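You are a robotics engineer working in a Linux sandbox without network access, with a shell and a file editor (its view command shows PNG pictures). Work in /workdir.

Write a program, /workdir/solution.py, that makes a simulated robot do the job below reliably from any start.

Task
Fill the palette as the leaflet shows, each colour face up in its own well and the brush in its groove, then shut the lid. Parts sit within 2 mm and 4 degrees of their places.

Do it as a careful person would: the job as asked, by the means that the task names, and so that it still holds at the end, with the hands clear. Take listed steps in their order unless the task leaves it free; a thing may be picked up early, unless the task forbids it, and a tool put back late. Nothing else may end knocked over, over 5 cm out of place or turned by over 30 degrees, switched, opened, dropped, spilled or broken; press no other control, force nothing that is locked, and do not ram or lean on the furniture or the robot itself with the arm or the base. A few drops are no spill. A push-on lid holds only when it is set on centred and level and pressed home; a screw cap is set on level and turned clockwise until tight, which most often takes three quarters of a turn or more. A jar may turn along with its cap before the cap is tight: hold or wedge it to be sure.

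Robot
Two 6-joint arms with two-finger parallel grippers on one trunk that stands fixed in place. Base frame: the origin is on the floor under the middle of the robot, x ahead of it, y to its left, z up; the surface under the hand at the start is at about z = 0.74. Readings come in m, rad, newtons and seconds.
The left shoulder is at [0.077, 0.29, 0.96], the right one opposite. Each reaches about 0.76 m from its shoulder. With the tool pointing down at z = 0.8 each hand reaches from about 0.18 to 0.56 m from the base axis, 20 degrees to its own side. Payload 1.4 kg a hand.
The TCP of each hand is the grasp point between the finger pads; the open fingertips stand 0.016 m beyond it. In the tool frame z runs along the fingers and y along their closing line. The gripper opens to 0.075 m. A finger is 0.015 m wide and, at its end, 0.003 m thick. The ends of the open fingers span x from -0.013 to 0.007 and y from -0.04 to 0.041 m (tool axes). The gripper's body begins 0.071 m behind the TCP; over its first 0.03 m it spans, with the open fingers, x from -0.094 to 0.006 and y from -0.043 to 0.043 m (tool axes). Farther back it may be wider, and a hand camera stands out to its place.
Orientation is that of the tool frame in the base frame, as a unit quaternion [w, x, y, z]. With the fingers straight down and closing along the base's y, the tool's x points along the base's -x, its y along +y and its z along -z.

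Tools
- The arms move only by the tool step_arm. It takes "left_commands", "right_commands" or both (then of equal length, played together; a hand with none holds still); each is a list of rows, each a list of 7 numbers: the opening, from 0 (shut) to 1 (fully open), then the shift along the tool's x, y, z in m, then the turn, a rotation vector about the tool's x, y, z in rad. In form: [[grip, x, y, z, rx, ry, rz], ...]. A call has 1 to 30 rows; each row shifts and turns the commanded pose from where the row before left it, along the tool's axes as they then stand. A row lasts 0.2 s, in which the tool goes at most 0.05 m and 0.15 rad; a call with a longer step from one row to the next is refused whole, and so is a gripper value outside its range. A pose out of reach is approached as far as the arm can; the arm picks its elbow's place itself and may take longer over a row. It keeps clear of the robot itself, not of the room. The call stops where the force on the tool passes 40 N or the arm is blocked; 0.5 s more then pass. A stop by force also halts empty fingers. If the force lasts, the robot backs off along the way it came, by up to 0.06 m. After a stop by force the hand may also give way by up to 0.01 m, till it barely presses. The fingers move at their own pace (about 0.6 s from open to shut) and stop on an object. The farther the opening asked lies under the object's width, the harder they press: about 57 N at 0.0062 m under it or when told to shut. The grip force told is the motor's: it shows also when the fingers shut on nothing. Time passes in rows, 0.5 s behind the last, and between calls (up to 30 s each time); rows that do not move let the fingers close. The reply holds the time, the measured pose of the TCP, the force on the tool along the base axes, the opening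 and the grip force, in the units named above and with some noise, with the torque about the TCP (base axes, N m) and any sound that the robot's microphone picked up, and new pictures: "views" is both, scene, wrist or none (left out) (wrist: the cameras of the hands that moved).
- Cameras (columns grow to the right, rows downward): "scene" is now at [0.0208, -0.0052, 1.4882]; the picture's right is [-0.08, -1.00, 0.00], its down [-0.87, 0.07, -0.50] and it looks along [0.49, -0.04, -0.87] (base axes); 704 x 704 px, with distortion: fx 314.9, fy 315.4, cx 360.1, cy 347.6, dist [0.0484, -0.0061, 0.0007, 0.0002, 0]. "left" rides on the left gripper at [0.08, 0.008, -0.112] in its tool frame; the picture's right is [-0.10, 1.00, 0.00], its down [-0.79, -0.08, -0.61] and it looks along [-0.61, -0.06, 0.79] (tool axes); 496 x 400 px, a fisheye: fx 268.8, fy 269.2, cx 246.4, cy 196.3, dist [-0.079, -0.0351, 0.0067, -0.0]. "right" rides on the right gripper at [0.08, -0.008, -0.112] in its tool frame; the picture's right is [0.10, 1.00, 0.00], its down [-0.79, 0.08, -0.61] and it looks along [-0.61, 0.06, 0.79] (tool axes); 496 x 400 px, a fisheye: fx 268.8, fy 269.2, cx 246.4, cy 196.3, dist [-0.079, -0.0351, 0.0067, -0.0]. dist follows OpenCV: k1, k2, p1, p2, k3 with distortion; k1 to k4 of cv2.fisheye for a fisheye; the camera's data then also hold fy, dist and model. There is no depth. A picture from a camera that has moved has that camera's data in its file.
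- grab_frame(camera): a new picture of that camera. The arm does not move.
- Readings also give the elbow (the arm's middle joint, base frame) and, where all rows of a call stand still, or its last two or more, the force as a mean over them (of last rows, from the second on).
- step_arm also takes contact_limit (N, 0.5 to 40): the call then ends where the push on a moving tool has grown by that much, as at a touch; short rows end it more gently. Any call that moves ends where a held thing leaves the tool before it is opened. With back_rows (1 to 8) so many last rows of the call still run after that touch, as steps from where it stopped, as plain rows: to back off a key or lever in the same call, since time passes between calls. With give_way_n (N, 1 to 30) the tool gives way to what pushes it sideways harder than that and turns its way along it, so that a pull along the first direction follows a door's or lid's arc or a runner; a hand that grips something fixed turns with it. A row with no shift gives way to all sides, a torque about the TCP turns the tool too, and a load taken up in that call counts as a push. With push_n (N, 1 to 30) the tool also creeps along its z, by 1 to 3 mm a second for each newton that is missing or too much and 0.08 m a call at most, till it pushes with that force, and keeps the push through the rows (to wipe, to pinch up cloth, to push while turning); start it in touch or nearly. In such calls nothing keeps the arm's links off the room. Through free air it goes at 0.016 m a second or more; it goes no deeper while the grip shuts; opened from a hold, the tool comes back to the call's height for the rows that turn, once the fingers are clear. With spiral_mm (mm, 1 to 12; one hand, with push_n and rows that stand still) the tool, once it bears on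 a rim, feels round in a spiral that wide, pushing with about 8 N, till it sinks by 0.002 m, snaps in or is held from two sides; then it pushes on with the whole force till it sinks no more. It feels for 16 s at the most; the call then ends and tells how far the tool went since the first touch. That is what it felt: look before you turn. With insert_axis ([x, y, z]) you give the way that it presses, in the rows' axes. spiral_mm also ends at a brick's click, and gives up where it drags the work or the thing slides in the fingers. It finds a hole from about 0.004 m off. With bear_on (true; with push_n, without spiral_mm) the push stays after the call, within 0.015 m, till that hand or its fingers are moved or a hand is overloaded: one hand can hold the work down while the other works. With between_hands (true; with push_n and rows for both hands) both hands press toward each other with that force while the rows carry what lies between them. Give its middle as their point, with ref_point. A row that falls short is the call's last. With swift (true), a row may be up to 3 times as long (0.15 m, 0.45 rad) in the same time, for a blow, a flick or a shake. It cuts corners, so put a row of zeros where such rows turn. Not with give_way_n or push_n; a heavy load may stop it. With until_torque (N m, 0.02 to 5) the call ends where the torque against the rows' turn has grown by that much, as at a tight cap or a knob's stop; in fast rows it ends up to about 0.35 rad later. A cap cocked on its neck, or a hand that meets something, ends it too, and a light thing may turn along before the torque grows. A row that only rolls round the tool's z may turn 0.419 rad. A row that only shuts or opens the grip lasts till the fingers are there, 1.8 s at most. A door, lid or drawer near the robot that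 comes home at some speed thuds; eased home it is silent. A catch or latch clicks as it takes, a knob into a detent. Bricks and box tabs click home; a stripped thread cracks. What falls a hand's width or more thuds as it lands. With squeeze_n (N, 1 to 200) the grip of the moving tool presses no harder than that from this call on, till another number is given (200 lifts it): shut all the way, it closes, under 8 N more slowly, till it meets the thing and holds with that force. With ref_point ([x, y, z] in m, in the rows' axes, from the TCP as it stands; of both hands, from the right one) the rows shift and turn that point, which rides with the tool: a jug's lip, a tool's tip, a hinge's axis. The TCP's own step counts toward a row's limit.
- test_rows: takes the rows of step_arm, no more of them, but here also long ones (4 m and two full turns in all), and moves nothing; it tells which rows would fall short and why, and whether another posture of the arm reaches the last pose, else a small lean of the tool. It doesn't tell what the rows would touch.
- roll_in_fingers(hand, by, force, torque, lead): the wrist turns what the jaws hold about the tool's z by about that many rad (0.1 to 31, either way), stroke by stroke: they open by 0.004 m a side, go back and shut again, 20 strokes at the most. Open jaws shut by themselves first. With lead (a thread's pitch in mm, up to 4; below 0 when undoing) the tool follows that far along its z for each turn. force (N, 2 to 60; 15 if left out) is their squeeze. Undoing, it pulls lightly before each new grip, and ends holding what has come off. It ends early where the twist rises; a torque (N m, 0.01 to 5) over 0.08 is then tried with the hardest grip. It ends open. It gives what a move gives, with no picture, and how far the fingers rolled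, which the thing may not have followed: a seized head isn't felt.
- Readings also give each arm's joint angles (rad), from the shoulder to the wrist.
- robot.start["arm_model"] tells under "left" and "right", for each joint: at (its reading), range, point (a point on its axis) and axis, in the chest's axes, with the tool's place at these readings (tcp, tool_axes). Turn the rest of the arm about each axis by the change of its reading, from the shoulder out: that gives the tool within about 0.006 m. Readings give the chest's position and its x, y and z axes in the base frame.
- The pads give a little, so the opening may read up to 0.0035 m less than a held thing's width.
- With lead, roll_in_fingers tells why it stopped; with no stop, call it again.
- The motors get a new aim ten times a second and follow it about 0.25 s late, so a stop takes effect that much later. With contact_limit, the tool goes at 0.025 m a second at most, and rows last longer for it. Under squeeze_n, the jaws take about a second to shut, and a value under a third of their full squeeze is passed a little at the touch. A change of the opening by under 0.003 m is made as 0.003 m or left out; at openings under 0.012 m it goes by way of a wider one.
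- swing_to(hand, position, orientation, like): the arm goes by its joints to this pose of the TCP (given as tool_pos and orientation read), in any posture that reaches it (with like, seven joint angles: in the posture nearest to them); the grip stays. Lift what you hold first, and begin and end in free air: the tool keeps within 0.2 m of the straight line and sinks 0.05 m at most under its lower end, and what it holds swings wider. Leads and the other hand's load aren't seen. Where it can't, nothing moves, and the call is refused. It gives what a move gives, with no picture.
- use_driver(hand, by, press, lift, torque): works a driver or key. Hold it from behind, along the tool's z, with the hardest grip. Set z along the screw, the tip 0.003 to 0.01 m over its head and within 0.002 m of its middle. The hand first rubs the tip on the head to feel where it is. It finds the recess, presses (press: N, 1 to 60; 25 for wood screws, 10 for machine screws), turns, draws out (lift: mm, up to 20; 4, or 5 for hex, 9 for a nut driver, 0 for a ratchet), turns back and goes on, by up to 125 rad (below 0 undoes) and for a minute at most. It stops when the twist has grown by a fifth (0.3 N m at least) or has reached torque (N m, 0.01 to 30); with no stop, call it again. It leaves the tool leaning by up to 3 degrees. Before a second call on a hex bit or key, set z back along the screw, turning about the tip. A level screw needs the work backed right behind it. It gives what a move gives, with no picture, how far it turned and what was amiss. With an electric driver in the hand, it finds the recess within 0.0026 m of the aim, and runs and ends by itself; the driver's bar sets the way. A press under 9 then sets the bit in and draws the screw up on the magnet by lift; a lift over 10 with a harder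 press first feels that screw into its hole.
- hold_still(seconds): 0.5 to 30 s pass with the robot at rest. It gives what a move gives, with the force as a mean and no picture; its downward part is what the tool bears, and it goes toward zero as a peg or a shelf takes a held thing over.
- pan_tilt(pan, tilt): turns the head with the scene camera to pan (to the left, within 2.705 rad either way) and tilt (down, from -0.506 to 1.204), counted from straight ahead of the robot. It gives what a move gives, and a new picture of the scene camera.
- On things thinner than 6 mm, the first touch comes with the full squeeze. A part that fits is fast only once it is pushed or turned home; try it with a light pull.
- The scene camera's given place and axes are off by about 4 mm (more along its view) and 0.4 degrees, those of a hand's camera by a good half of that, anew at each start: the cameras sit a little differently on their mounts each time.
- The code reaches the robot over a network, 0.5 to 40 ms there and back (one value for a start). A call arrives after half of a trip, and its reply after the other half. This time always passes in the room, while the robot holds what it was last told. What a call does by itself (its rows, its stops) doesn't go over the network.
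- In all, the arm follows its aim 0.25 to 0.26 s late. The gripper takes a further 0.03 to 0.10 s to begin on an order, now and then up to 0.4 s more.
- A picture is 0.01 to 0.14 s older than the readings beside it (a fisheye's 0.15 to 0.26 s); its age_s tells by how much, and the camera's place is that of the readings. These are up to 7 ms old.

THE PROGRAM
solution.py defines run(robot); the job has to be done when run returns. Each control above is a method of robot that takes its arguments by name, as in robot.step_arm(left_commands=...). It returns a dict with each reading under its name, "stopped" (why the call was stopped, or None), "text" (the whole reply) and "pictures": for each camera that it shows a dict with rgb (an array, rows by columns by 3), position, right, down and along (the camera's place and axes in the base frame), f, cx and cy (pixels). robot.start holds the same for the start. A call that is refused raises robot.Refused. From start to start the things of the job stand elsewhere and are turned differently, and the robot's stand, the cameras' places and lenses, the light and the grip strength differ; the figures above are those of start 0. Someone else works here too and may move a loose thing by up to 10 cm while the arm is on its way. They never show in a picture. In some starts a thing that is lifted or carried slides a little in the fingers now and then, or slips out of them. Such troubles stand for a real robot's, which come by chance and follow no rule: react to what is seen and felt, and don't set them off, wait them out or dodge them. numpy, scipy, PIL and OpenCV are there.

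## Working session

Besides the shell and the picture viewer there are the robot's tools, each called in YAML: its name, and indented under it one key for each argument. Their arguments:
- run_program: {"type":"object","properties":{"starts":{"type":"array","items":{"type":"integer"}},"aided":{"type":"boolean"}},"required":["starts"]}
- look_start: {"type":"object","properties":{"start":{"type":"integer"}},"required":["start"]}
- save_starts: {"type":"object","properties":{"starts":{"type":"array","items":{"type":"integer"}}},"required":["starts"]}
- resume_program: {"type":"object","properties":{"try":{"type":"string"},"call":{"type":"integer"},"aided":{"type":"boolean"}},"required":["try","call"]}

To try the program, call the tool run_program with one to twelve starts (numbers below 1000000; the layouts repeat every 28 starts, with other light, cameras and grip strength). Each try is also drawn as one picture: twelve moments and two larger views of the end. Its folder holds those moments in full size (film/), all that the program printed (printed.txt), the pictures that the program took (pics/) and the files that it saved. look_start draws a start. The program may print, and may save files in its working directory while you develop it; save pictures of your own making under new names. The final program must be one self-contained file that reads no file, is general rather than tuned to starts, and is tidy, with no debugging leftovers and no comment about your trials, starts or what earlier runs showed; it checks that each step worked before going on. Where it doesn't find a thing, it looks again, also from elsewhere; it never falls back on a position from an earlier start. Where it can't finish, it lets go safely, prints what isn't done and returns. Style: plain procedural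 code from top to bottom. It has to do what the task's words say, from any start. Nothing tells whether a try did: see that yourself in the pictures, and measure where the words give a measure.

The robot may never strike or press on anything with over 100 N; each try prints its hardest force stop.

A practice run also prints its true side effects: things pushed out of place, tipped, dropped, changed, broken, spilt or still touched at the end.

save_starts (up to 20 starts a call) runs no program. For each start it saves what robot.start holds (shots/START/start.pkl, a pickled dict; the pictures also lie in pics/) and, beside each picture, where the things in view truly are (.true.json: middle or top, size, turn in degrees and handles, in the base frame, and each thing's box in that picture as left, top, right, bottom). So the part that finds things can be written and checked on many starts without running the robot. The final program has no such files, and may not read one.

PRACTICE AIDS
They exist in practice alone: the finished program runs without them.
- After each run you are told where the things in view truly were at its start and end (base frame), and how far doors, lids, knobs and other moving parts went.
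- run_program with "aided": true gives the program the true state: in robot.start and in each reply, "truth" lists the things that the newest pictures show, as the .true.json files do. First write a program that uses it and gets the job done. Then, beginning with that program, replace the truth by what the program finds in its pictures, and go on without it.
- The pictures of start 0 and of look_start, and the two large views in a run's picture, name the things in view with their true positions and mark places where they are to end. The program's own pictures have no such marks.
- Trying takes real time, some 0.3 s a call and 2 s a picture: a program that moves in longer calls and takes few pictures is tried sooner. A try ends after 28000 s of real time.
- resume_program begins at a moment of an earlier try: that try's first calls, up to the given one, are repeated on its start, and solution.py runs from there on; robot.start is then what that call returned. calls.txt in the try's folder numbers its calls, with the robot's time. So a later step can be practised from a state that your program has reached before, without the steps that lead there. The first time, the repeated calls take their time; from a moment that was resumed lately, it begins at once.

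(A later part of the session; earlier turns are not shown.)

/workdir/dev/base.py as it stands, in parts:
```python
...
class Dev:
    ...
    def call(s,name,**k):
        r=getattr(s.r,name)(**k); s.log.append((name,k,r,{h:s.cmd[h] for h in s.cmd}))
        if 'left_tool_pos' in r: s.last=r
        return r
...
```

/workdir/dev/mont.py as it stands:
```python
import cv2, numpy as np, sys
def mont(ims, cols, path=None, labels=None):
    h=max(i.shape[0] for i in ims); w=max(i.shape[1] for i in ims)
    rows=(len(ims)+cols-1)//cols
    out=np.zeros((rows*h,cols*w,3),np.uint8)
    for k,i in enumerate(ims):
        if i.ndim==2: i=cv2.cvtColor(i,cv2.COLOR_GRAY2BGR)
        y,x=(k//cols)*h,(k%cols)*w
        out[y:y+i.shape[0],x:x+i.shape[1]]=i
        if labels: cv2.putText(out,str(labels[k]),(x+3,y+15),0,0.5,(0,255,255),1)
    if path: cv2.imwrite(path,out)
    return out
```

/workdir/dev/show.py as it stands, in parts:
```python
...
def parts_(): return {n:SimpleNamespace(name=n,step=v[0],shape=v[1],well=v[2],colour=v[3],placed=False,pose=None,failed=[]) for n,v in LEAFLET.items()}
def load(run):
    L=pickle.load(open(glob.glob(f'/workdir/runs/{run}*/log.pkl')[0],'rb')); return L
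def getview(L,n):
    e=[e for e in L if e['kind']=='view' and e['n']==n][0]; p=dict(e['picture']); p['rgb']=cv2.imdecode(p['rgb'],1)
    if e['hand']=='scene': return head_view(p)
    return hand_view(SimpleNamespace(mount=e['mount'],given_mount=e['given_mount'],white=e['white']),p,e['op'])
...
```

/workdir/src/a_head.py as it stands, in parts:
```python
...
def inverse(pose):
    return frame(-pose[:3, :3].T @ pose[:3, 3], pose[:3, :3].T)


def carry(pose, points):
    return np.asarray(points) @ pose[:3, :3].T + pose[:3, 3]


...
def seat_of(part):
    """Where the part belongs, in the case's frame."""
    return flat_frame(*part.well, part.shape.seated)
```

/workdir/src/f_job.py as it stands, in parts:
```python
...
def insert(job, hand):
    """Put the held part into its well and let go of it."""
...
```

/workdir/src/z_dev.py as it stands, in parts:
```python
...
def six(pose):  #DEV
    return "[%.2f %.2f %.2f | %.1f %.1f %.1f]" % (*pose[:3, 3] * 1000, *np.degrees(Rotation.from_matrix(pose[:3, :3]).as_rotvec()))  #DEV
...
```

```bash
cd /workdir && for s in 20 23; do grep -vE "case skew|mount|RESULT|head|spot| skew|round" runs/018_start$s/printed.txt | sed -e 's/share.*F / F /' -e 's/ F [-0-9.]* \[.*\]$//' | cut -c1-200 | head -62; echo; done
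```

```text
#1 case at [ 0.414 -0.024] -99.0
#8 touch [-2.41 0.16 1.09 | -0.0 -0.0 0.1] F 3.2 cmd [-1.6 -0.6 -7.1]
#11 shut 0.029 [1.06 -0.01 1.42 | 0.8 0.4 0.2] range 1.9
#14 hover (0.08, 0.11) [2.68 3.43 5.66 | 6.6 -4.4 0.5] tip 6.4 range 0.6 
      (2.7 2.9 1.7|-0 -1 -3) (-0.4 1.1 0.2|0 -2 -2) (-1.3 -0.3 0.4|-2 -3 -2) (-1.7 -0.7 0.4|-4 -5 -2) (-2.3 -1.4 1.0|-5 -7 -3) (-1.8 -0.4 -2.3|-6 -7 -3) (-1.9 -0.4 -2.7|-6 -8 -6)
#15 down [0.03 1.36 -2.14 | -0.4 -0.2 0.1] tip 0.2 range 0.7  F 4.3 TRUTH [0. 1. 0.] tilt 1
#18 hover (0.08, -0.11) [3.51 -2.49 6.26 | -6.5 -5.0 -0.3] tip 6.9 range 1.5 
      (2.4 -3.8 1.3|-1 3 -2) (2.7 -3.1 1.5|-4 5 -3) (1.6 -2.4 1.3|-5 6 -3) (-0.2 -0.0 1.2|-6 6 -3) (-2.0 0.9 1.4|-7 8 -4) (-2.0 2.6 -2.1|-7 6 -3) (-1.6 2.2 -3.3|-7 7 -6)
#19 down [0.49 2.06 -2.60 | 1.0 1.0 0.4] tip -0.2 range 0.8  F 1.2 TRUTH [ 1. -1.  0.] tilt 1
#22 hover (-0.08, 0.11) [-2.62 2.03 6.31 | 6.6 5.1 0.2] tip 7.6 range 0.6 
      (-3.0 3.1 1.4|1 1 -3) (-1.6 1.9 0.5|2 -0 -2) (-0.6 1.3 0.0|3 -2 -2) (-0.2 1.1 0.2|5 -4 -2) (0.6 1.1 0.1|7 -7 -2) (1.5 1.5 -1.9|6 -7 -4) (1.1 1.7 -2.5|6 -8 -7)
#23 down [0.64 1.70 -2.33 | -0.2 -0.5 -1.0] tip 0.1 range 1.0  F 6.7 TRUTH [-0. -2.  0.] tilt 1
#27 hover (-0.08, -0.11) [-2.93 -2.46 4.96 | -6.3 5.0 -0.4] tip 6.2 range 0.4 
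      (-2.3 -2.9 1.3|-2 0 -3) (-1.1 -1.6 1.4|-0 2 -4) (1.6 0.7 1.0|-1 2 -4) (3.5 2.8 0.5|0 2 -4) (3.6 3.6 0.4|2 4 -4) (3.5 2.9 -0.1|3 5 -7) (3.5 2.9 -0.1|3 5 -7)
#28 down [1.53 1.15 0.31 | 0.3 -0.5 -0.6] tip 2.8 range 0.9  F 3.7 TRUTH [-1.  1.  3.] tilt 0
#31 hover (0.08, 0.11) [2.41 3.00 6.66 | 6.3 -4.4 0.1] tip 7.5 range 0.7 
      (2.5 3.6 1.3|1 -1 -1) (0.9 1.9 1.3|-0 -1 -1) (-1.6 -0.6 0.3|-0 -2 -0) (-2.2 -0.9 0.5|-2 -4 -1) (-2.7 -1.6 0.3|-4 -5 -1) (-2.4 -0.5 -3.2|-4 -6 -0) (-2.7 -0.9 -3.2|-4 -6 -5)
#32 down [0.01 1.00 -2.39 | 0.3 -0.2 0.3] tip 0.1 range 0.7  F 3.2 TRUTH [ 1. -1.  0.] tilt 0
#37 hover (0.08, -0.11) [3.22 -2.28 6.13 | -6.1 -4.6 0.2] tip 6.9 range 1.3 
      (2.3 -3.0 1.4|0 -1 -2) (2.5 -2.9 1.6|-3 2 -2) (1.8 -3.0 1.4|-4 4 -3) (0.9 -1.8 1.6|-6 5 -3) (-0.8 -0.6 1.6|-7 7 -3) (-1.5 2.9 -1.8|-6 3 -3) (-1.2 2.0 -2.8|-7 4 -5)
#38 down [0.19 1.73 -2.09 | 1.3 0.6 0.6] tip 0.1 range 0.9  F 1.8 TRUTH [-0. -2.  1.] tilt 1
#41 hover (-0.08, 0.11) [-2.79 2.74 5.25 | 6.9 5.1 -0.0] tip 6.4 range 0.5 
      (-3.3 2.9 0.9|0 0 -1) (-0.6 1.2 1.6|0 -1 -1) (-1.2 0.8 0.9|3 -3 -1) (0.3 0.9 0.4|4 -5 -1) (2.1 0.6 -0.2|5 -7 -1) (1.2 1.3 -2.1|6 -8 -3) (0.9 0.9 -2.5|6 -8 -5)
#42 down [1.19 1.89 -2.28 | -0.3 -0.7 -0.9] tip 0.2 range 1.0  F 4.5 TRUTH [-1. -1.  0.] tilt 1
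#47 hover (-0.08, -0.11) [-2.00 -2.01 4.41 | -6.9 5.0 -0.5] tip 5.7 range 0.4 
      (-3.5 -2.9 1.6|0 -0 -2) (-1.5 -1.5 1.3|1 1 -2) (0.2 -0.1 0.9|2 2 -2) (3.1 3.6 -0.0|1 1 -1) (3.7 4.6 -0.5|3 2 -1) (3.3 3.9 -2.7|3 3 -2) (2.5 3.2 -2.8|4 4 -6)
#48 down [1.00 2.52 -2.56 | -0.3 0.3 -0.2] tip -0.1 range 0.8  F 4.0 TRUTH [-1. -2.  0.] tilt 0
#51 hover (0.08, 0.11) [3.54 3.31 6.02 | 6.6 -4.9 0.0] tip 6.7 range 0.6 
      (1.6 2.9 1.6|-0 1 -3) (0.5 1.7 1.2|-1 -1 -3) (-2.2 -0.6 0.6|-1 -1 -3) (-2.6 -1.0 0.1|-3 -3 -3) (-3.3 -2.0 0.6|-5 -5 -4) (-2.6 -1.1 -3.0|-6 -5 -3) (-2.8 -1.1 -3.5|-6 -5 -7)
#52 down [-0.20 1.05 -2.69 | -0.5 0.2 -0.0] tip -0.1 range 0.6  F 3.8 TRUTH [ 0. -0.  0.] tilt 0
#53 seated? yellow 1.00 [-0.49 0.62 -0.39 | -0.2 0.0 0.1] pinned [-0.18  0.63] TRUTH [ 0. -0. -1.] tilt 0
#58 shut 0.0085 [-0.32 -0.06 1.51 | -0.1 -1.0 -0.4] range -0.2
#61 hover (0.04, 0) [2.70 0.28 5.66 | 0.2 -1.3 0.0] tip 6.7 range -0.4 
      (2.2 -0.3 0.9|0 1 -1) (0.6 -0.7 -0.2|-1 1 0) (-0.9 0.2 0.2|-3 0 0) (-1.1 0.2 0.2|-5 0 0) (-1.4 -0.2 0.4|-8 0 -0) (-1.6 -1.0 -0.2|-7 1 -3) (-1.5 -1.2 -0.4|-8 1 -4)
#62 down [1.70 0.32 -1.09 | -0.0 -1.5 0.6] tip 0.8 range 1.2  F 0.7 TRUTH [2. 1. 5.] tilt 15
#67 hover (-0.04, 0) [-2.48 -0.25 6.31 | 0.2 1.6 -0.5] tip 8.3 range 0.8 
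      (-3.1 -0.0 1.0|-1 -0 -2) (-0.7 0.0 1.2|-0 -0 -2) (2.4 0.6 -0.4|-0 -1 -1) (5.1 -0.5 0.5|0 0 -2) (8.2 -0.5 -0.9|0 0 -1) (8.7 -2.1 -1.9|-1 2 -3) (8.8 -1.9 -2.2|-1 1 -6)
#68 down [9.37 -2.06 -2.08 | -0.8 0.7 0.3] tip 0.2 range 0.5  F 4.2 TRUTH [-7.  3.  5.] tilt 16
#71 hover (0.04, 0) [2.10 0.38 7.57 | 0.2 -1.9 -0.3] tip 7.4 range -1.3 
      (2.3 0.3 1.5|1 -0 -2) (1.7 -0.7 1.0|-1 1 -2) (0.8 -1.4 1.2|-3 1 -2) (-0.4 -1.2 0.8|-5 1 -2) (-0.5 -1.5 1.5|-8 2 -4) (-2.0 -1.1 0.4|-6 1 -6) (-2.0 -1.1 0.4|-6 1 -6)
#72 down [1.15 0.42 -1.19 | -0.0 -1.4 0.2] tip 0.2 range 2.0  F 1.6 TRUTH [2. 1. 5.] tilt 15
#75 hover (-0.04, 0) [-3.02 1.19 6.83 | 0.3 3.7 0.6] tip 7.0 range -2.9 
      (-3.5 -0.3 1.7|1 -0 1) (0.7 -2.0 3.1|-0 1 -1) (4.7 -1.7 2.4|-1 1 -2) (6.7 -1.4 1.2|-0 1 -1) (9.7 -1.3 0.6|-0 0 -2) (10.3 -4.0 0.5|-1 3 -5) (10.3 -4.0 0.5|-1 3 -5)
#76 down [12.17 -4.42 -1.31 | -1.0 0.0 -0.8] tip 0.4 range 2.3  F 1.8 TRUTH [-9.  5.  6.] tilt 16
#79 hover (0.04, 0) [2.86 0.12 6.58 | 0.1 -1.9 -0.1] tip 6.5 range -1.7 
      (3.5 -0.6 1.6|-0 1 -2) (1.3 -0.7 0.5|-1 1 -1) (1.1 -0.9 0.8|-4 1 -1) (0.5 -1.1 0.5|-6 1 -2) (-1.5 -1.3 0.7|-7 1 -2) (-2.5 -1.4 0.1|-6 1 -5) (-2.5 -1.4 0.1|-6 1 -5)
#80 down [1.39 0.00 -1.28 | 0.2 -1.5 0.3] tip 0.5 range 2.5  F 0.2 TRUTH [2. 1. 5.] tilt 15
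#81 seated? brush 0.86 [1.31 0.68 0.31 | -0.0 -3.7 1.7] pinned [1.07 0.66] TRUTH [ 3. -0.  2.] tilt 15
#85 touch [-2.76 -0.73 1.65 | -0.0 -0.1 0.0] F 3.4 cmd [-0.8 -0.4 -7.3]
#88 shut 0.0305 [-0.02 0.01 0.16 | 0.0 -0.6 -0.3] range 2.3
#92 hover (0.19, 0) [3.42 -0.63 4.11 | -0.5 -11.1 -0.0] tip 7.3 range 0.1 
      (3.3 -0.2 1.7|1 1 -1) (1.2 0.5 0.8|-0 0 -0) (-2.2 1.5 -0.6|0 -1 1) (-2.6 1.5 -0.9|-2 -1 1) (-3.4 1.0 0.3|-4 -0 0) (-6.0 2.1 1.0|-2 -1 -3) (-5.4 2.8 0.8|-2 -2 -5)
#93 down [-4.71 2.81 0.70 | 1.3 2.7 0.3] tip 4.0 range 2.5  F 1.6 TRUTH [-2. -6.  4.] tilt 3
#96 hover (-0.17, 0) [-2.68 0.11 4.98 | -0.5 10.5 -0.2] tip 9.0 range -1.2 
      (-3.8 0.7 0.5|1 -1 -1) (0.3 -0.7 1.7|0 0 -2) (1.2 -0.7 1.3|2 1 -2) (1.8 0.2 1.2|5 -0 -2) (2.8 1.8 0.3|6 -2 -2) (1.7 1.8 -2.6|7 -2 -2) (1.7 2.0 -3.1|7 -2 -5)
#97 down [1.03 1.50 -3.52 | -0.0 -4.0 -0.8] tip 0.1 range -0.1  F 4.2 TRUTH [-1. -1.  0.] tilt 4
#100 hover (0, 0.17) [-0.02 4.03 6.35 | 9.7 -0.0 -0.0] tip 7.6 range 1.5 
      (-0.2 3.1 0.7|-1 -0 -2) (0.7 1.7 0.1|-2 -2 -1) (0.9 0.0 -0.2|-2 -3 -1) (0.9 -1.5 -0.7|-2 -5 -0) (1.3 -1.8 -0.4|-2 -7 -0) (0.7 -6.8 -0.6|-2 -2 -3) (0.6 -5.9 -1.2|-1 -3 -6)
#101 down [0.43 -5.15 0.26 | -1.3 0.1 0.1] tip 3.8 range 1.3  F 1.6 TRUTH [ 5. -0.  4.] tilt 1
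#104 hover (0, -0.17) [-0.75 -2.98 5.47 | -9.8 -0.4 0.3] tip 6.7 range 1.9 
      (-0.2 -3.6 1.0|1 -1 -2) (0.8 -1.2 0.1|-0 -1 -1) (0.7 0.6 0.6|-0 0 -1) (-0.2 2.0 -0.2|1 2 -1) (-1.5 2.8 0.1|2 4 -1) (-0.4 2.3 -1.9|1 4 -3) (-0.3 2.0 -2.7|1 4 -6)
#105 down [0.30 0.81 -3.67 | -0.3 -0.5 -0.4] tip 0.2 range 1.8  F 3.9 TRUTH [-0. -1.  0.] tilt 0

#1 case at [ 0.458 -0.014] -60.0
#8 touch [-2.68 0.51 2.55 | 0.3 -0.3 0.2] F 3.1 cmd [-0.7 -1.1 -8.9]
#11 shut 0.0289 [0.67 0.18 1.62 | -0.4 -0.0 -0.3] range 4.3
#14 hover (0.08, 0.11) [1.62 2.21 6.29 | 6.4 -4.4 0.3] tip 6.7 range 4.7 
      (2.5 3.9 1.5|1 -2 -4) (1.7 3.9 1.5|-1 -5 -4) (0.9 3.8 1.7|-3 -7 -5) (-0.3 2.7 1.6|-4 -8 -5) (-1.8 0.9 1.9|-5 -9 -5) (-3.3 -3.2 -1.7|-3 -5 -5) (-4.3 -2.7 -2.2|-2 -5 -7)
#15 down [-0.76 -1.51 -1.62 | -1.1 -0.6 -0.4] tip 0.7 range 4.9  F 1.7 TRUTH [-1. -2.  1.] tilt 0
#20 hover (0.08, -0.11) [1.74 -2.17 5.57 | -6.5 -4.4 0.1] tip 6.2 range 2.9 
      (2.1 -2.8 1.5|2 -0 -1) (0.2 -2.3 1.6|1 2 -1) (-0.3 -1.8 0.8|-1 4 -1) (-2.1 0.1 0.7|-2 4 -1) (-2.2 1.1 1.2|-4 6 -2) (-1.7 4.3 -1.7|-4 3 -3) (-1.6 3.2 -1.7|-5 4 -5)
#21 down [0.56 1.65 -1.74 | 0.1 0.2 0.1] tip 0.5 range 2.1  F 1.3 TRUTH [ 0. -1.  1.] tilt 0
#24 hover (-0.08, 0.11) [-2.26 1.65 6.30 | 6.5 4.7 -0.2] tip 7.0 range 4.8 
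      (-2.6 3.0 2.0|-0 -0 -6) (-1.3 2.4 1.8|1 -2 -6) (-0.1 2.2 1.6|2 -5 -6) (0.3 1.8 1.5|4 -6 -7) (1.2 1.6 1.6|6 -9 -7) (2.9 -3.0 -1.2|4 -4 -8) (2.8 -2.6 -1.2|4 -5 -10)
#25 down [0.33 -1.47 -1.73 | -0.5 0.2 -0.4] tip 0.6 range 4.8  F 2.5 TRUTH [ 0. -1.  1.] tilt 1
#28 hover (-0.08, -0.11) [-2.84 -1.82 4.85 | -6.3 4.4 -0.0] tip 6.0 range 1.8 
      (-3.3 -2.5 1.4|-1 -1 -2) (-1.0 -3.5 2.2|-1 3 -3) (-0.9 -2.8 1.6|1 4 -3) (0.2 -1.9 1.8|3 6 -3) (2.7 0.7 1.0|3 6 -2) (3.0 3.6 -1.6|2 3 -3) (2.8 3.1 -1.9|3 3 -5)
#29 down [1.41 2.11 -1.18 | 1.4 0.2 -0.0] tip 0.8 range 1.9  F 2.2 TRUTH [-1. -2.  1.] tilt 1
#32 hover (0.08, 0.11) [3.56 2.68 6.21 | 5.7 -4.3 -0.2] tip 6.7 range 4.5 
      (2.3 2.3 1.4|1 -1 -4) (2.0 2.7 1.4|-2 -3 -5) (1.6 2.6 1.4|-4 -6 -5) (0.6 2.0 1.5|-5 -8 -6) (-2.1 -0.3 0.8|-5 -8 -5) (-3.1 -1.5 -0.9|-4 -7 -7) (-1.2 -1.8 -1.8|-6 -6 -8)
#33 down [-0.76 -1.18 -1.32 | -0.6 -0.7 -0.2] tip 0.9 range 4.6  F 1.0 TRUTH [-0. -2.  1.] tilt 0
#37 hover (0.08, -0.11) [2.15 -1.74 5.71 | -5.8 -4.2 0.1] tip 6.5 range 2.6 
      (2.6 -3.5 1.4|0 1 -3) (0.5 -2.9 2.1|0 3 -4) (0.3 -2.8 1.9|-2 5 -5) (-2.8 -0.6 1.5|-2 6 -5) (-2.8 0.3 1.2|-4 7 -5) (-2.3 3.8 -1.7|-5 4 -5) (-2.4 3.0 -1.7|-4 4 -8)
#38 down [0.52 2.04 -1.63 | -0.1 -0.2 0.4] tip 0.6 range 2.0  F 1.8 TRUTH [ 1. -2.  1.] tilt 0
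#41 hover (-0.08, 0.11) [-2.27 2.98 6.44 | 6.0 4.5 -0.1] tip 7.3 range 4.7 
      (-2.6 1.9 1.5|-1 1 -0) (-0.5 1.6 1.7|-1 -1 -1) (-0.0 1.6 2.1|2 -3 -2) (1.7 -0.6 1.8|2 -4 -2) (3.4 -3.0 0.2|3 -4 -1) (2.5 -2.4 -0.3|4 -4 -4) (2.7 -2.7 -0.7|3 -4 -5)
#42 down [0.92 -1.76 -0.98 | 0.3 0.2 -0.1] tip 1.1 range 4.8  F 1.5 TRUTH [ 0. -1.  1.] tilt 1
#45 hover (-0.08, -0.11) [-3.63 -3.26 6.62 | -6.6 4.6 0.2] tip 7.7 range 1.9 
      (-1.9 -3.1 1.2|-1 2 -3) (-1.8 -3.1 1.4|2 4 -4) (-1.1 -2.9 1.4|3 6 -4) (0.0 -2.2 1.4|5 8 -5) (3.1 2.1 -0.1|4 7 -3) (4.8 3.9 -2.4|2 5 -4) (4.5 3.0 -2.5|3 6 -7)
#46 down [1.66 1.98 -1.73 | 0.8 0.1 0.1] tip 0.4 range 1.9  F 2.0 TRUTH [-1. -2.  1.] tilt 1
#49 hover (0.08, 0.11) [3.17 2.58 6.16 | 6.2 -4.1 0.2] tip 6.7 range 4.4 
      (2.3 2.2 1.4|1 -0 -3) (1.5 2.2 1.4|-1 -2 -4) (0.7 2.0 1.5|-3 -5 -4) (0.2 1.9 1.4|-4 -7 -5) (-3.1 -1.2 0.9|-4 -7 -5) (-2.9 -2.8 -1.6|-4 -5 -5) (-2.8 -2.2 -1.7|-4 -5 -7)
#50 down [-0.43 -1.52 -1.34 | -0.3 -0.7 -0.4] tip 0.9 range 4.7  F 1.8 TRUTH [-1. -0.  1.] tilt 0
#51 seated? yellow 1.00 [2.18 -0.31 -2.76 | -0.2 -0.5 -0.1] pinned [-0.02 -0.44] TRUTH [-1. -0. -1.] tilt 0
#57 shut 0.0087 [2.23 0.18 -0.56 | -0.0 -1.2 -0.3] range 1.9
#60 hover (0.04, 0) [2.42 -0.48 5.91 | 0.1 -1.9 -0.3] tip 8.2 range -0.3 
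      (2.9 -0.6 1.6|1 2 -3) (1.5 1.4 -0.2|-1 -0 -2) (-0.1 0.8 0.3|-2 0 -2) (-0.3 1.1 -0.1|-5 -0 -2) (-0.9 0.5 -0.2|-7 1 -2) (-1.0 -0.0 -1.7|-7 1 -3) (-0.5 -0.4 -1.4|-7 1 -7)
#61 down [1.84 0.05 -1.86 | -0.2 -1.6 0.2] tip 0.7 range 0.4  F 2.2 TRUTH [1. 0. 4.] tilt 15
#64 hover (-0.04, 0) [-3.26 0.43 7.52 | -0.2 2.7 -0.1] tip 9.4 range -2.0 
      (-2.8 0.4 1.6|-1 0 -3) (-1.2 0.2 0.8|1 0 -2) (1.5 1.3 -0.4|1 -1 -1) (5.2 -0.7 0.6|0 1 -2) (5.6 0.9 -1.0|3 -0 -1) (4.5 1.0 -1.3|4 -0 -4) (5.0 0.7 -1.4|3 -0 -6)
#65 down [3.72 1.66 -0.38 | 0.0 1.4 -0.3] tip 0.8 range -0.8  F 2.7 TRUTH [-2. -1.  4.] tilt 15
#68 hover (0.04, 0) [2.99 0.28 6.24 | -0.1 -2.2 0.0] tip 9.0 range 0.2 
      (3.3 0.1 1.5|0 1 -4) (1.3 1.7 -0.8|-1 -1 -2) (-0.5 -0.5 0.1|-2 1 -2) (-0.9 -0.2 -0.3|-5 1 -2) (-1.1 -0.1 -0.2|-7 1 -2) (-1.1 -0.5 -1.4|-7 1 -4) (-1.0 0.2 -2.6|-7 1 -8)
#69 down [1.94 -0.37 -1.92 | 0.3 -1.0 0.1] tip 0.7 range -0.2  F 3.3 TRUTH [1. 0. 4.] tilt 15
#72 hover (-0.04, 0) [-2.19 -0.60 5.66 | -0.4 1.7 -0.2] tip 9.3 range 1.4 
      (-3.3 0.8 1.5|0 0 -3) (-1.6 -0.4 1.7|1 1 -3) (2.2 1.4 -0.1|1 -1 -2) (5.3 1.0 -0.8|0 -0 -2) (7.2 1.9 -1.3|2 -1 -1) (6.2 0.3 -2.8|2 1 -3) (6.2 0.3 -3.1|2 1 -7)
#73 down [3.30 0.97 -0.66 | -0.2 2.8 0.5] tip 0.6 range -3.1  F 2.8 TRUTH [-1. -1.  4.] tilt 15
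#77 hover (0.04, 0) [3.79 0.64 4.20 | -0.1 -2.1 0.4] tip 5.2 range 0.8 
      (2.9 0.7 1.4|1 -2 -2) (1.8 0.4 1.5|-1 -1 -3) (-1.3 -0.3 0.4|-1 -0 -2) (-1.5 0.4 -0.5|-4 -1 -2) (-1.7 0.5 -0.2|-6 -1 -2) (-2.1 -0.0 -0.4|-6 -1 -5) (-2.2 0.1 -0.7|-5 -1 -6)
#78 down [2.68 0.15 -2.95 | 0.2 -2.7 -0.1] tip 0.5 range 3.4  F 2.7 TRUTH [1. 0. 4.] tilt 15
#81 hover (0.04, 0) [3.64 -1.07 4.64 | -0.2 -3.0 -0.2] tip 7.3 range 1.0 
      (3.3 -0.2 1.1|1 1 -3) (2.3 2.4 -1.0|-1 -2 -1) (0.1 -0.1 0.1|-2 1 -1) (-0.2 0.1 0.0|-5 0 -1) (-0.5 0.0 0.4|-7 0 -2) (-0.8 0.5 -1.8|-7 0 -3) (-0.7 0.1 -2.3|-7 0 -7)
#82 down [2.26 0.40 -2.34 | -0.2 -1.1 0.4] tip 0.6 range 0.2  F 2.9 TRUTH [ 2. -0.  4.] tilt 15
#85 hover (0.04, 0) [3.28 -0.09 5.43 | -0.1 -2.3 -0.2] tip 8.5 range 0.4 
      (3.4 -0.5 1.5|1 1 -4) (1.3 0.5 -0.6|-0 -0 -2) (0.1 0.1 -0.4|-2 0 -2) (-0.3 0.6 -1.1|-5 -0 -1) (-0.6 0.3 -0.6|-7 0 -1) (-0.9 -0.4 -1.9|-6 1 -2) (-0.9 -0.4 -2.9|-6 1 -7)
#86 down [1.95 -0.13 -2.26 | -0.2 -1.0 0.1] tip 0.5 range -0.5  F 3.7 TRUTH [2. 1. 4.] tilt 15
#86 set down at [ 0.29 -0.14] [ 0.29 -0.14  0.74 -0.    0.23  0.  ]
#91 touch [-2.14 0.19 1.69 | -0.4 -0.2 0.0] F 4.4 cmd [  0.6  -1.9 -12.9]
#94 shut 0.0308 [1.85 0.12 -0.69 | 0.4 0.1 0.0] range 0.8
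#97 hover (0.19, 0) [2.34 0.12 6.16 | 0.4 -10.9 -0.2] tip 9.9 range -1.6 
      (3.6 0.2 1.7|2 1 -9) (2.1 2.2 0.0|0 -1 -7) (0.4 0.4 0.2|-1 1 -7) (-1.5 2.4 -0.2|-2 -1 -7) (-1.7 1.4 0.0|-5 -0 -7) (-1.1 1.0 -2.1|-5 0 -8) (-1.2 1.0 -2.7|-5 0 -13)
#98 down [2.21 1.58 -3.38 | -0.5 0.6 0.1] tip 0.9 range -2.4  F 3.9 TRUTH [ 1. -2.  0.] tilt 1
#101 hover (-0.17, 0) [-3.63 0.02 4.54 | 0.3 9.8 -0.1] tip 9.7 range -3.0 
      (-3.1 -0.1 -0.4|-1 0 -5) (-1.4 -0.4 0.0|1 1 -5) (1.3 0.7 -0.5|1 -0 -4) (4.4 0.2 0.3|1 0 -5) (6.9 0.6 -0.1|1 -0 -5) (5.5 1.4 -2.9|3 -1 -5) (5.3 1.1 -4.3|3 -1 -8)
#102 down [3.43 1.22 -3.13 | 0.3 -0.2 -0.4] tip 1.3 range -2.1  F 0.3 TRUTH [-1. -1.  1.] tilt 0
```

```bash
cd /workdir
python dev/show.py 018_start20 "[19,48,53,81]" 3 "(160,130)"
```

```text
(no output)
```

View /workdir/view/a.png

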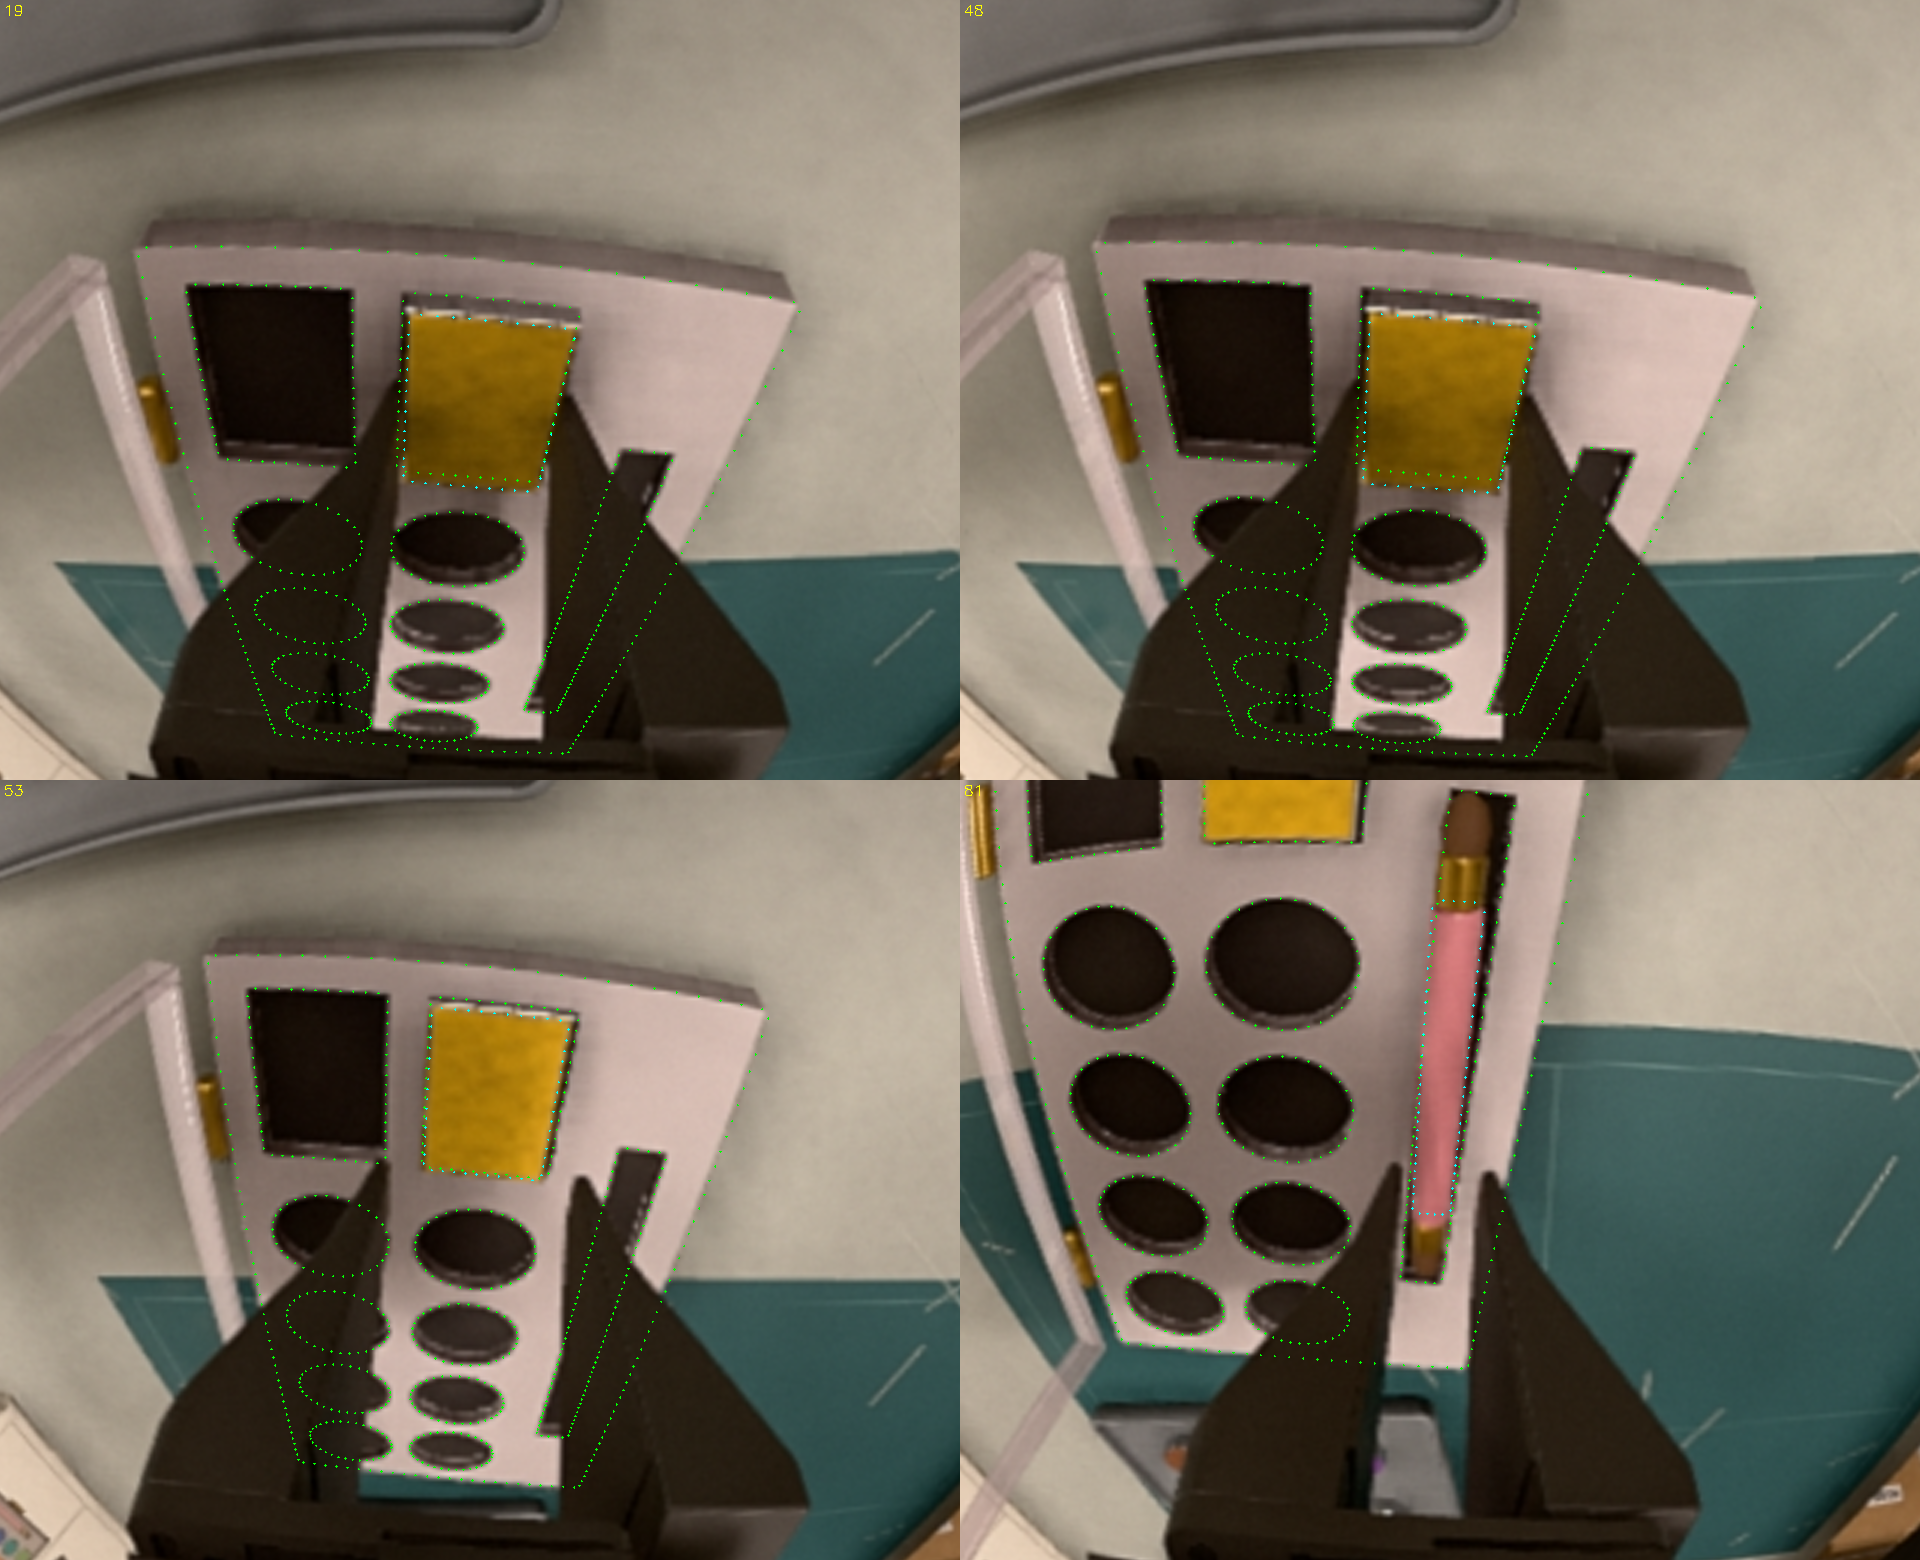

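```bash
cd /workdir && cat > dev/t6.py <<'E'
import sys; sys.path.insert(0,'dev')
from show import *
L=load(sys.argv[1]); P=parts_()
for n in eval(sys.argv[2]):
    v=getview(L,n); i=[k for k,e in enumerate(L) if e['kind']=='view' and e['n']==n][0]; call=L[i-1]
    c=[e for e in L if e.get('n')==n and e['kind']=='case'][-1]['pose']; p=[e for e in L if e.get('n')==n and e['kind']=='part'][-1]
    part=P[p['name']]
    t=call['truth']; t=t['things'] if isinstance(t,dict) else t
    print(n,'part in seat',six(inverse(c@seat_of(part))@p['pose']),'tool vs reading',six(inverse(call['read'])@v.tool), 'eye',(carry(inverse(c@seat_of(part)),v.camera[:3,3])*1000).round(), [(x['centre'],x['yaw'],x['tilt'],x.get('foot_top_z')) for x in t if x['name']=='palette case'])
E
python dev/t6.py 018_start20 "[15,19,23,28,32,38,42,48,52,53,62,72,80,81]"; python dev/t6.py 018_start23 "[15,21,25,29,50,51]"
```

```text
15 part in seat [0.39 0.57 2.39 | -0.3 0.7 -180.0] tool vs reading [1.02 -1.95 0.25 | 0.0 0.1 0.1] eye [113.   7. 106.] [([0.418, -0.029, 0.745], -99.0, 0, [0.74, 0.751])]
19 part in seat [0.11 -0.34 2.22 | 1.6 -1.4 -179.7] tool vs reading [1.15 -1.73 -0.16 | 0.1 0.0 0.1] eye [111.   9. 108.] [([0.418, -0.03, 0.745], -98.0, 0, [0.74, 0.751])]
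23 part in seat [-0.78 0.20 2.07 | 0.6 -0.3 179.1] tool vs reading [0.66 -1.93 0.25 | 0.0 0.1 -0.1] eye [113.   5. 105.] [([0.418, -0.03, 0.745], -98.0, 0, [0.74, 0.751])]
28 part in seat [-1.44 0.89 4.82 | 0.7 0.3 179.4] tool vs reading [0.81 -2.06 0.15 | 0.1 0.0 -0.0] eye [112.   7. 108.] [([0.418, -0.03, 0.745], -99.0, 0, [0.74, 0.751])]
32 part in seat [0.29 0.58 2.18 | -0.4 -0.4 -179.7] tool vs reading [0.91 -1.60 0.23 | 0.0 -0.0 -0.0] eye [113.   9. 106.] [([0.418, -0.03, 0.745], -98.0, 0, [0.74, 0.751])]
38 part in seat [0.04 -0.20 2.45 | 0.9 -1.8 -179.4] tool vs reading [0.92 -1.56 0.12 | 0.1 0.0 -0.0] eye [111.  10. 108.] [([0.418, -0.031, 0.745], -98.0, 0, [0.74, 0.751])]
42 part in seat [-0.86 0.32 2.03 | 1.1 -0.5 179.2] tool vs reading [1.13 -2.24 0.22 | 0.1 0.0 -0.1] eye [112.   6. 106.] [([0.418, -0.031, 0.745], -98.0, 0, [0.74, 0.751])]
48 part in seat [-1.01 -0.60 2.06 | -0.6 -0.6 179.8] tool vs reading [0.61 -1.94 0.19 | 0.1 0.1 0.0] eye [109.   7. 108.] [([0.418, -0.031, 0.745], -98.0, 0, [0.74, 0.751])]
52 part in seat [0.35 0.70 2.18 | 0.5 0.7 -180.0] tool vs reading [0.62 -1.78 0.03 | -0.0 0.1 -0.1] eye [111.   8. 108.] [([0.418, -0.031, 0.745], -98.0, 0, [0.74, 0.751])]
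53 part in seat [-0.49 0.62 -0.39 | -0.2 0.0 0.1] tool vs reading [0.89 -1.74 0.39 | 0.1 0.0 0.0] eye [111.   5. 142.] [([0.418, -0.031, 0.745], -98.0, 0, [0.74, 0.751])]
62 part in seat [-0.48 1.50 3.46 | -2.2 0.1 -179.3] tool vs reading [1.28 -1.81 0.13 | 0.0 0.1 -0.0] eye [110.  10. 111.] [([0.418, -0.031, 0.745], -98.0, 0, [0.74, 0.751])]
72 part in seat [-0.10 1.53 3.53 | -2.2 0.0 -179.8] tool vs reading [1.08 -1.95 -0.01 | 0.0 0.0 0.1] eye [111.   9. 109.] [([0.418, -0.031, 0.745], -98.0, 0, [0.74, 0.751])]
80 part in seat [-0.48 1.63 3.31 | -2.3 -0.2 -179.7] tool vs reading [0.97 -1.62 0.15 | 0.1 0.0 0.0] eye [111.  10. 109.] [([0.418, -0.031, 0.745], -98.0, 0, [0.74, 0.751])]
81 part in seat [1.31 0.68 0.31 | -0.0 -3.7 1.7] tool vs reading [0.88 -2.05 0.09 | 0.1 0.0 -0.0] eye [110.  10. 146.] [([0.418, -0.031, 0.745], -98.0, 0, [0.74, 0.751])]
15 part in seat [2.11 -0.45 0.02 | -1.2 -0.4 -0.3] tool vs reading [0.81 0.86 0.30 | 0.1 0.2 -0.1] eye [-107.   -7.  101.] [([0.461, -0.022, 0.745], -60.0, 0, [0.74, 0.751])]
21 part in seat [-0.56 -0.34 1.84 | 0.3 0.1 -179.8] tool vs reading [1.61 -1.40 0.02 | 0.1 0.0 -0.1] eye [105.   7. 102.] [([0.461, -0.022, 0.745], -60.0, 0, [0.74, 0.751])]
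25 part in seat [3.31 -0.52 0.13 | -0.5 0.3 -0.4] tool vs reading [0.56 0.70 0.18 | -0.0 0.1 -0.1] eye [-104.   -8.  102.] [([0.461, -0.022, 0.745], -60.0, 0, [0.74, 0.751])]
29 part in seat [-1.59 -0.55 2.26 | 0.5 -1.9 -180.0] tool vs reading [1.35 -1.66 0.34 | 0.2 0.1 -0.1] eye [104.   9. 103.] [([0.461, -0.022, 0.745], -60.0, 0, [0.74, 0.751])]
50 part in seat [2.10 -0.41 0.24 | -0.3 -0.7 -0.4] tool vs reading [1.09 0.87 0.42 | 0.0 0.1 0.0] eye [-107.   -8.  101.] [([0.46, -0.023, 0.745], -61.0, 0, [0.74, 0.751])]
51 part in seat [2.18 -0.31 -2.76 | -0.2 -0.5 -0.1] tool vs reading [0.65 0.64 0.32 | 0.0 0.1 -0.0] eye [-105.   -6.  132.] [([0.46, -0.023, 0.745], -61.0, 0, [0.74, 0.751])]
```

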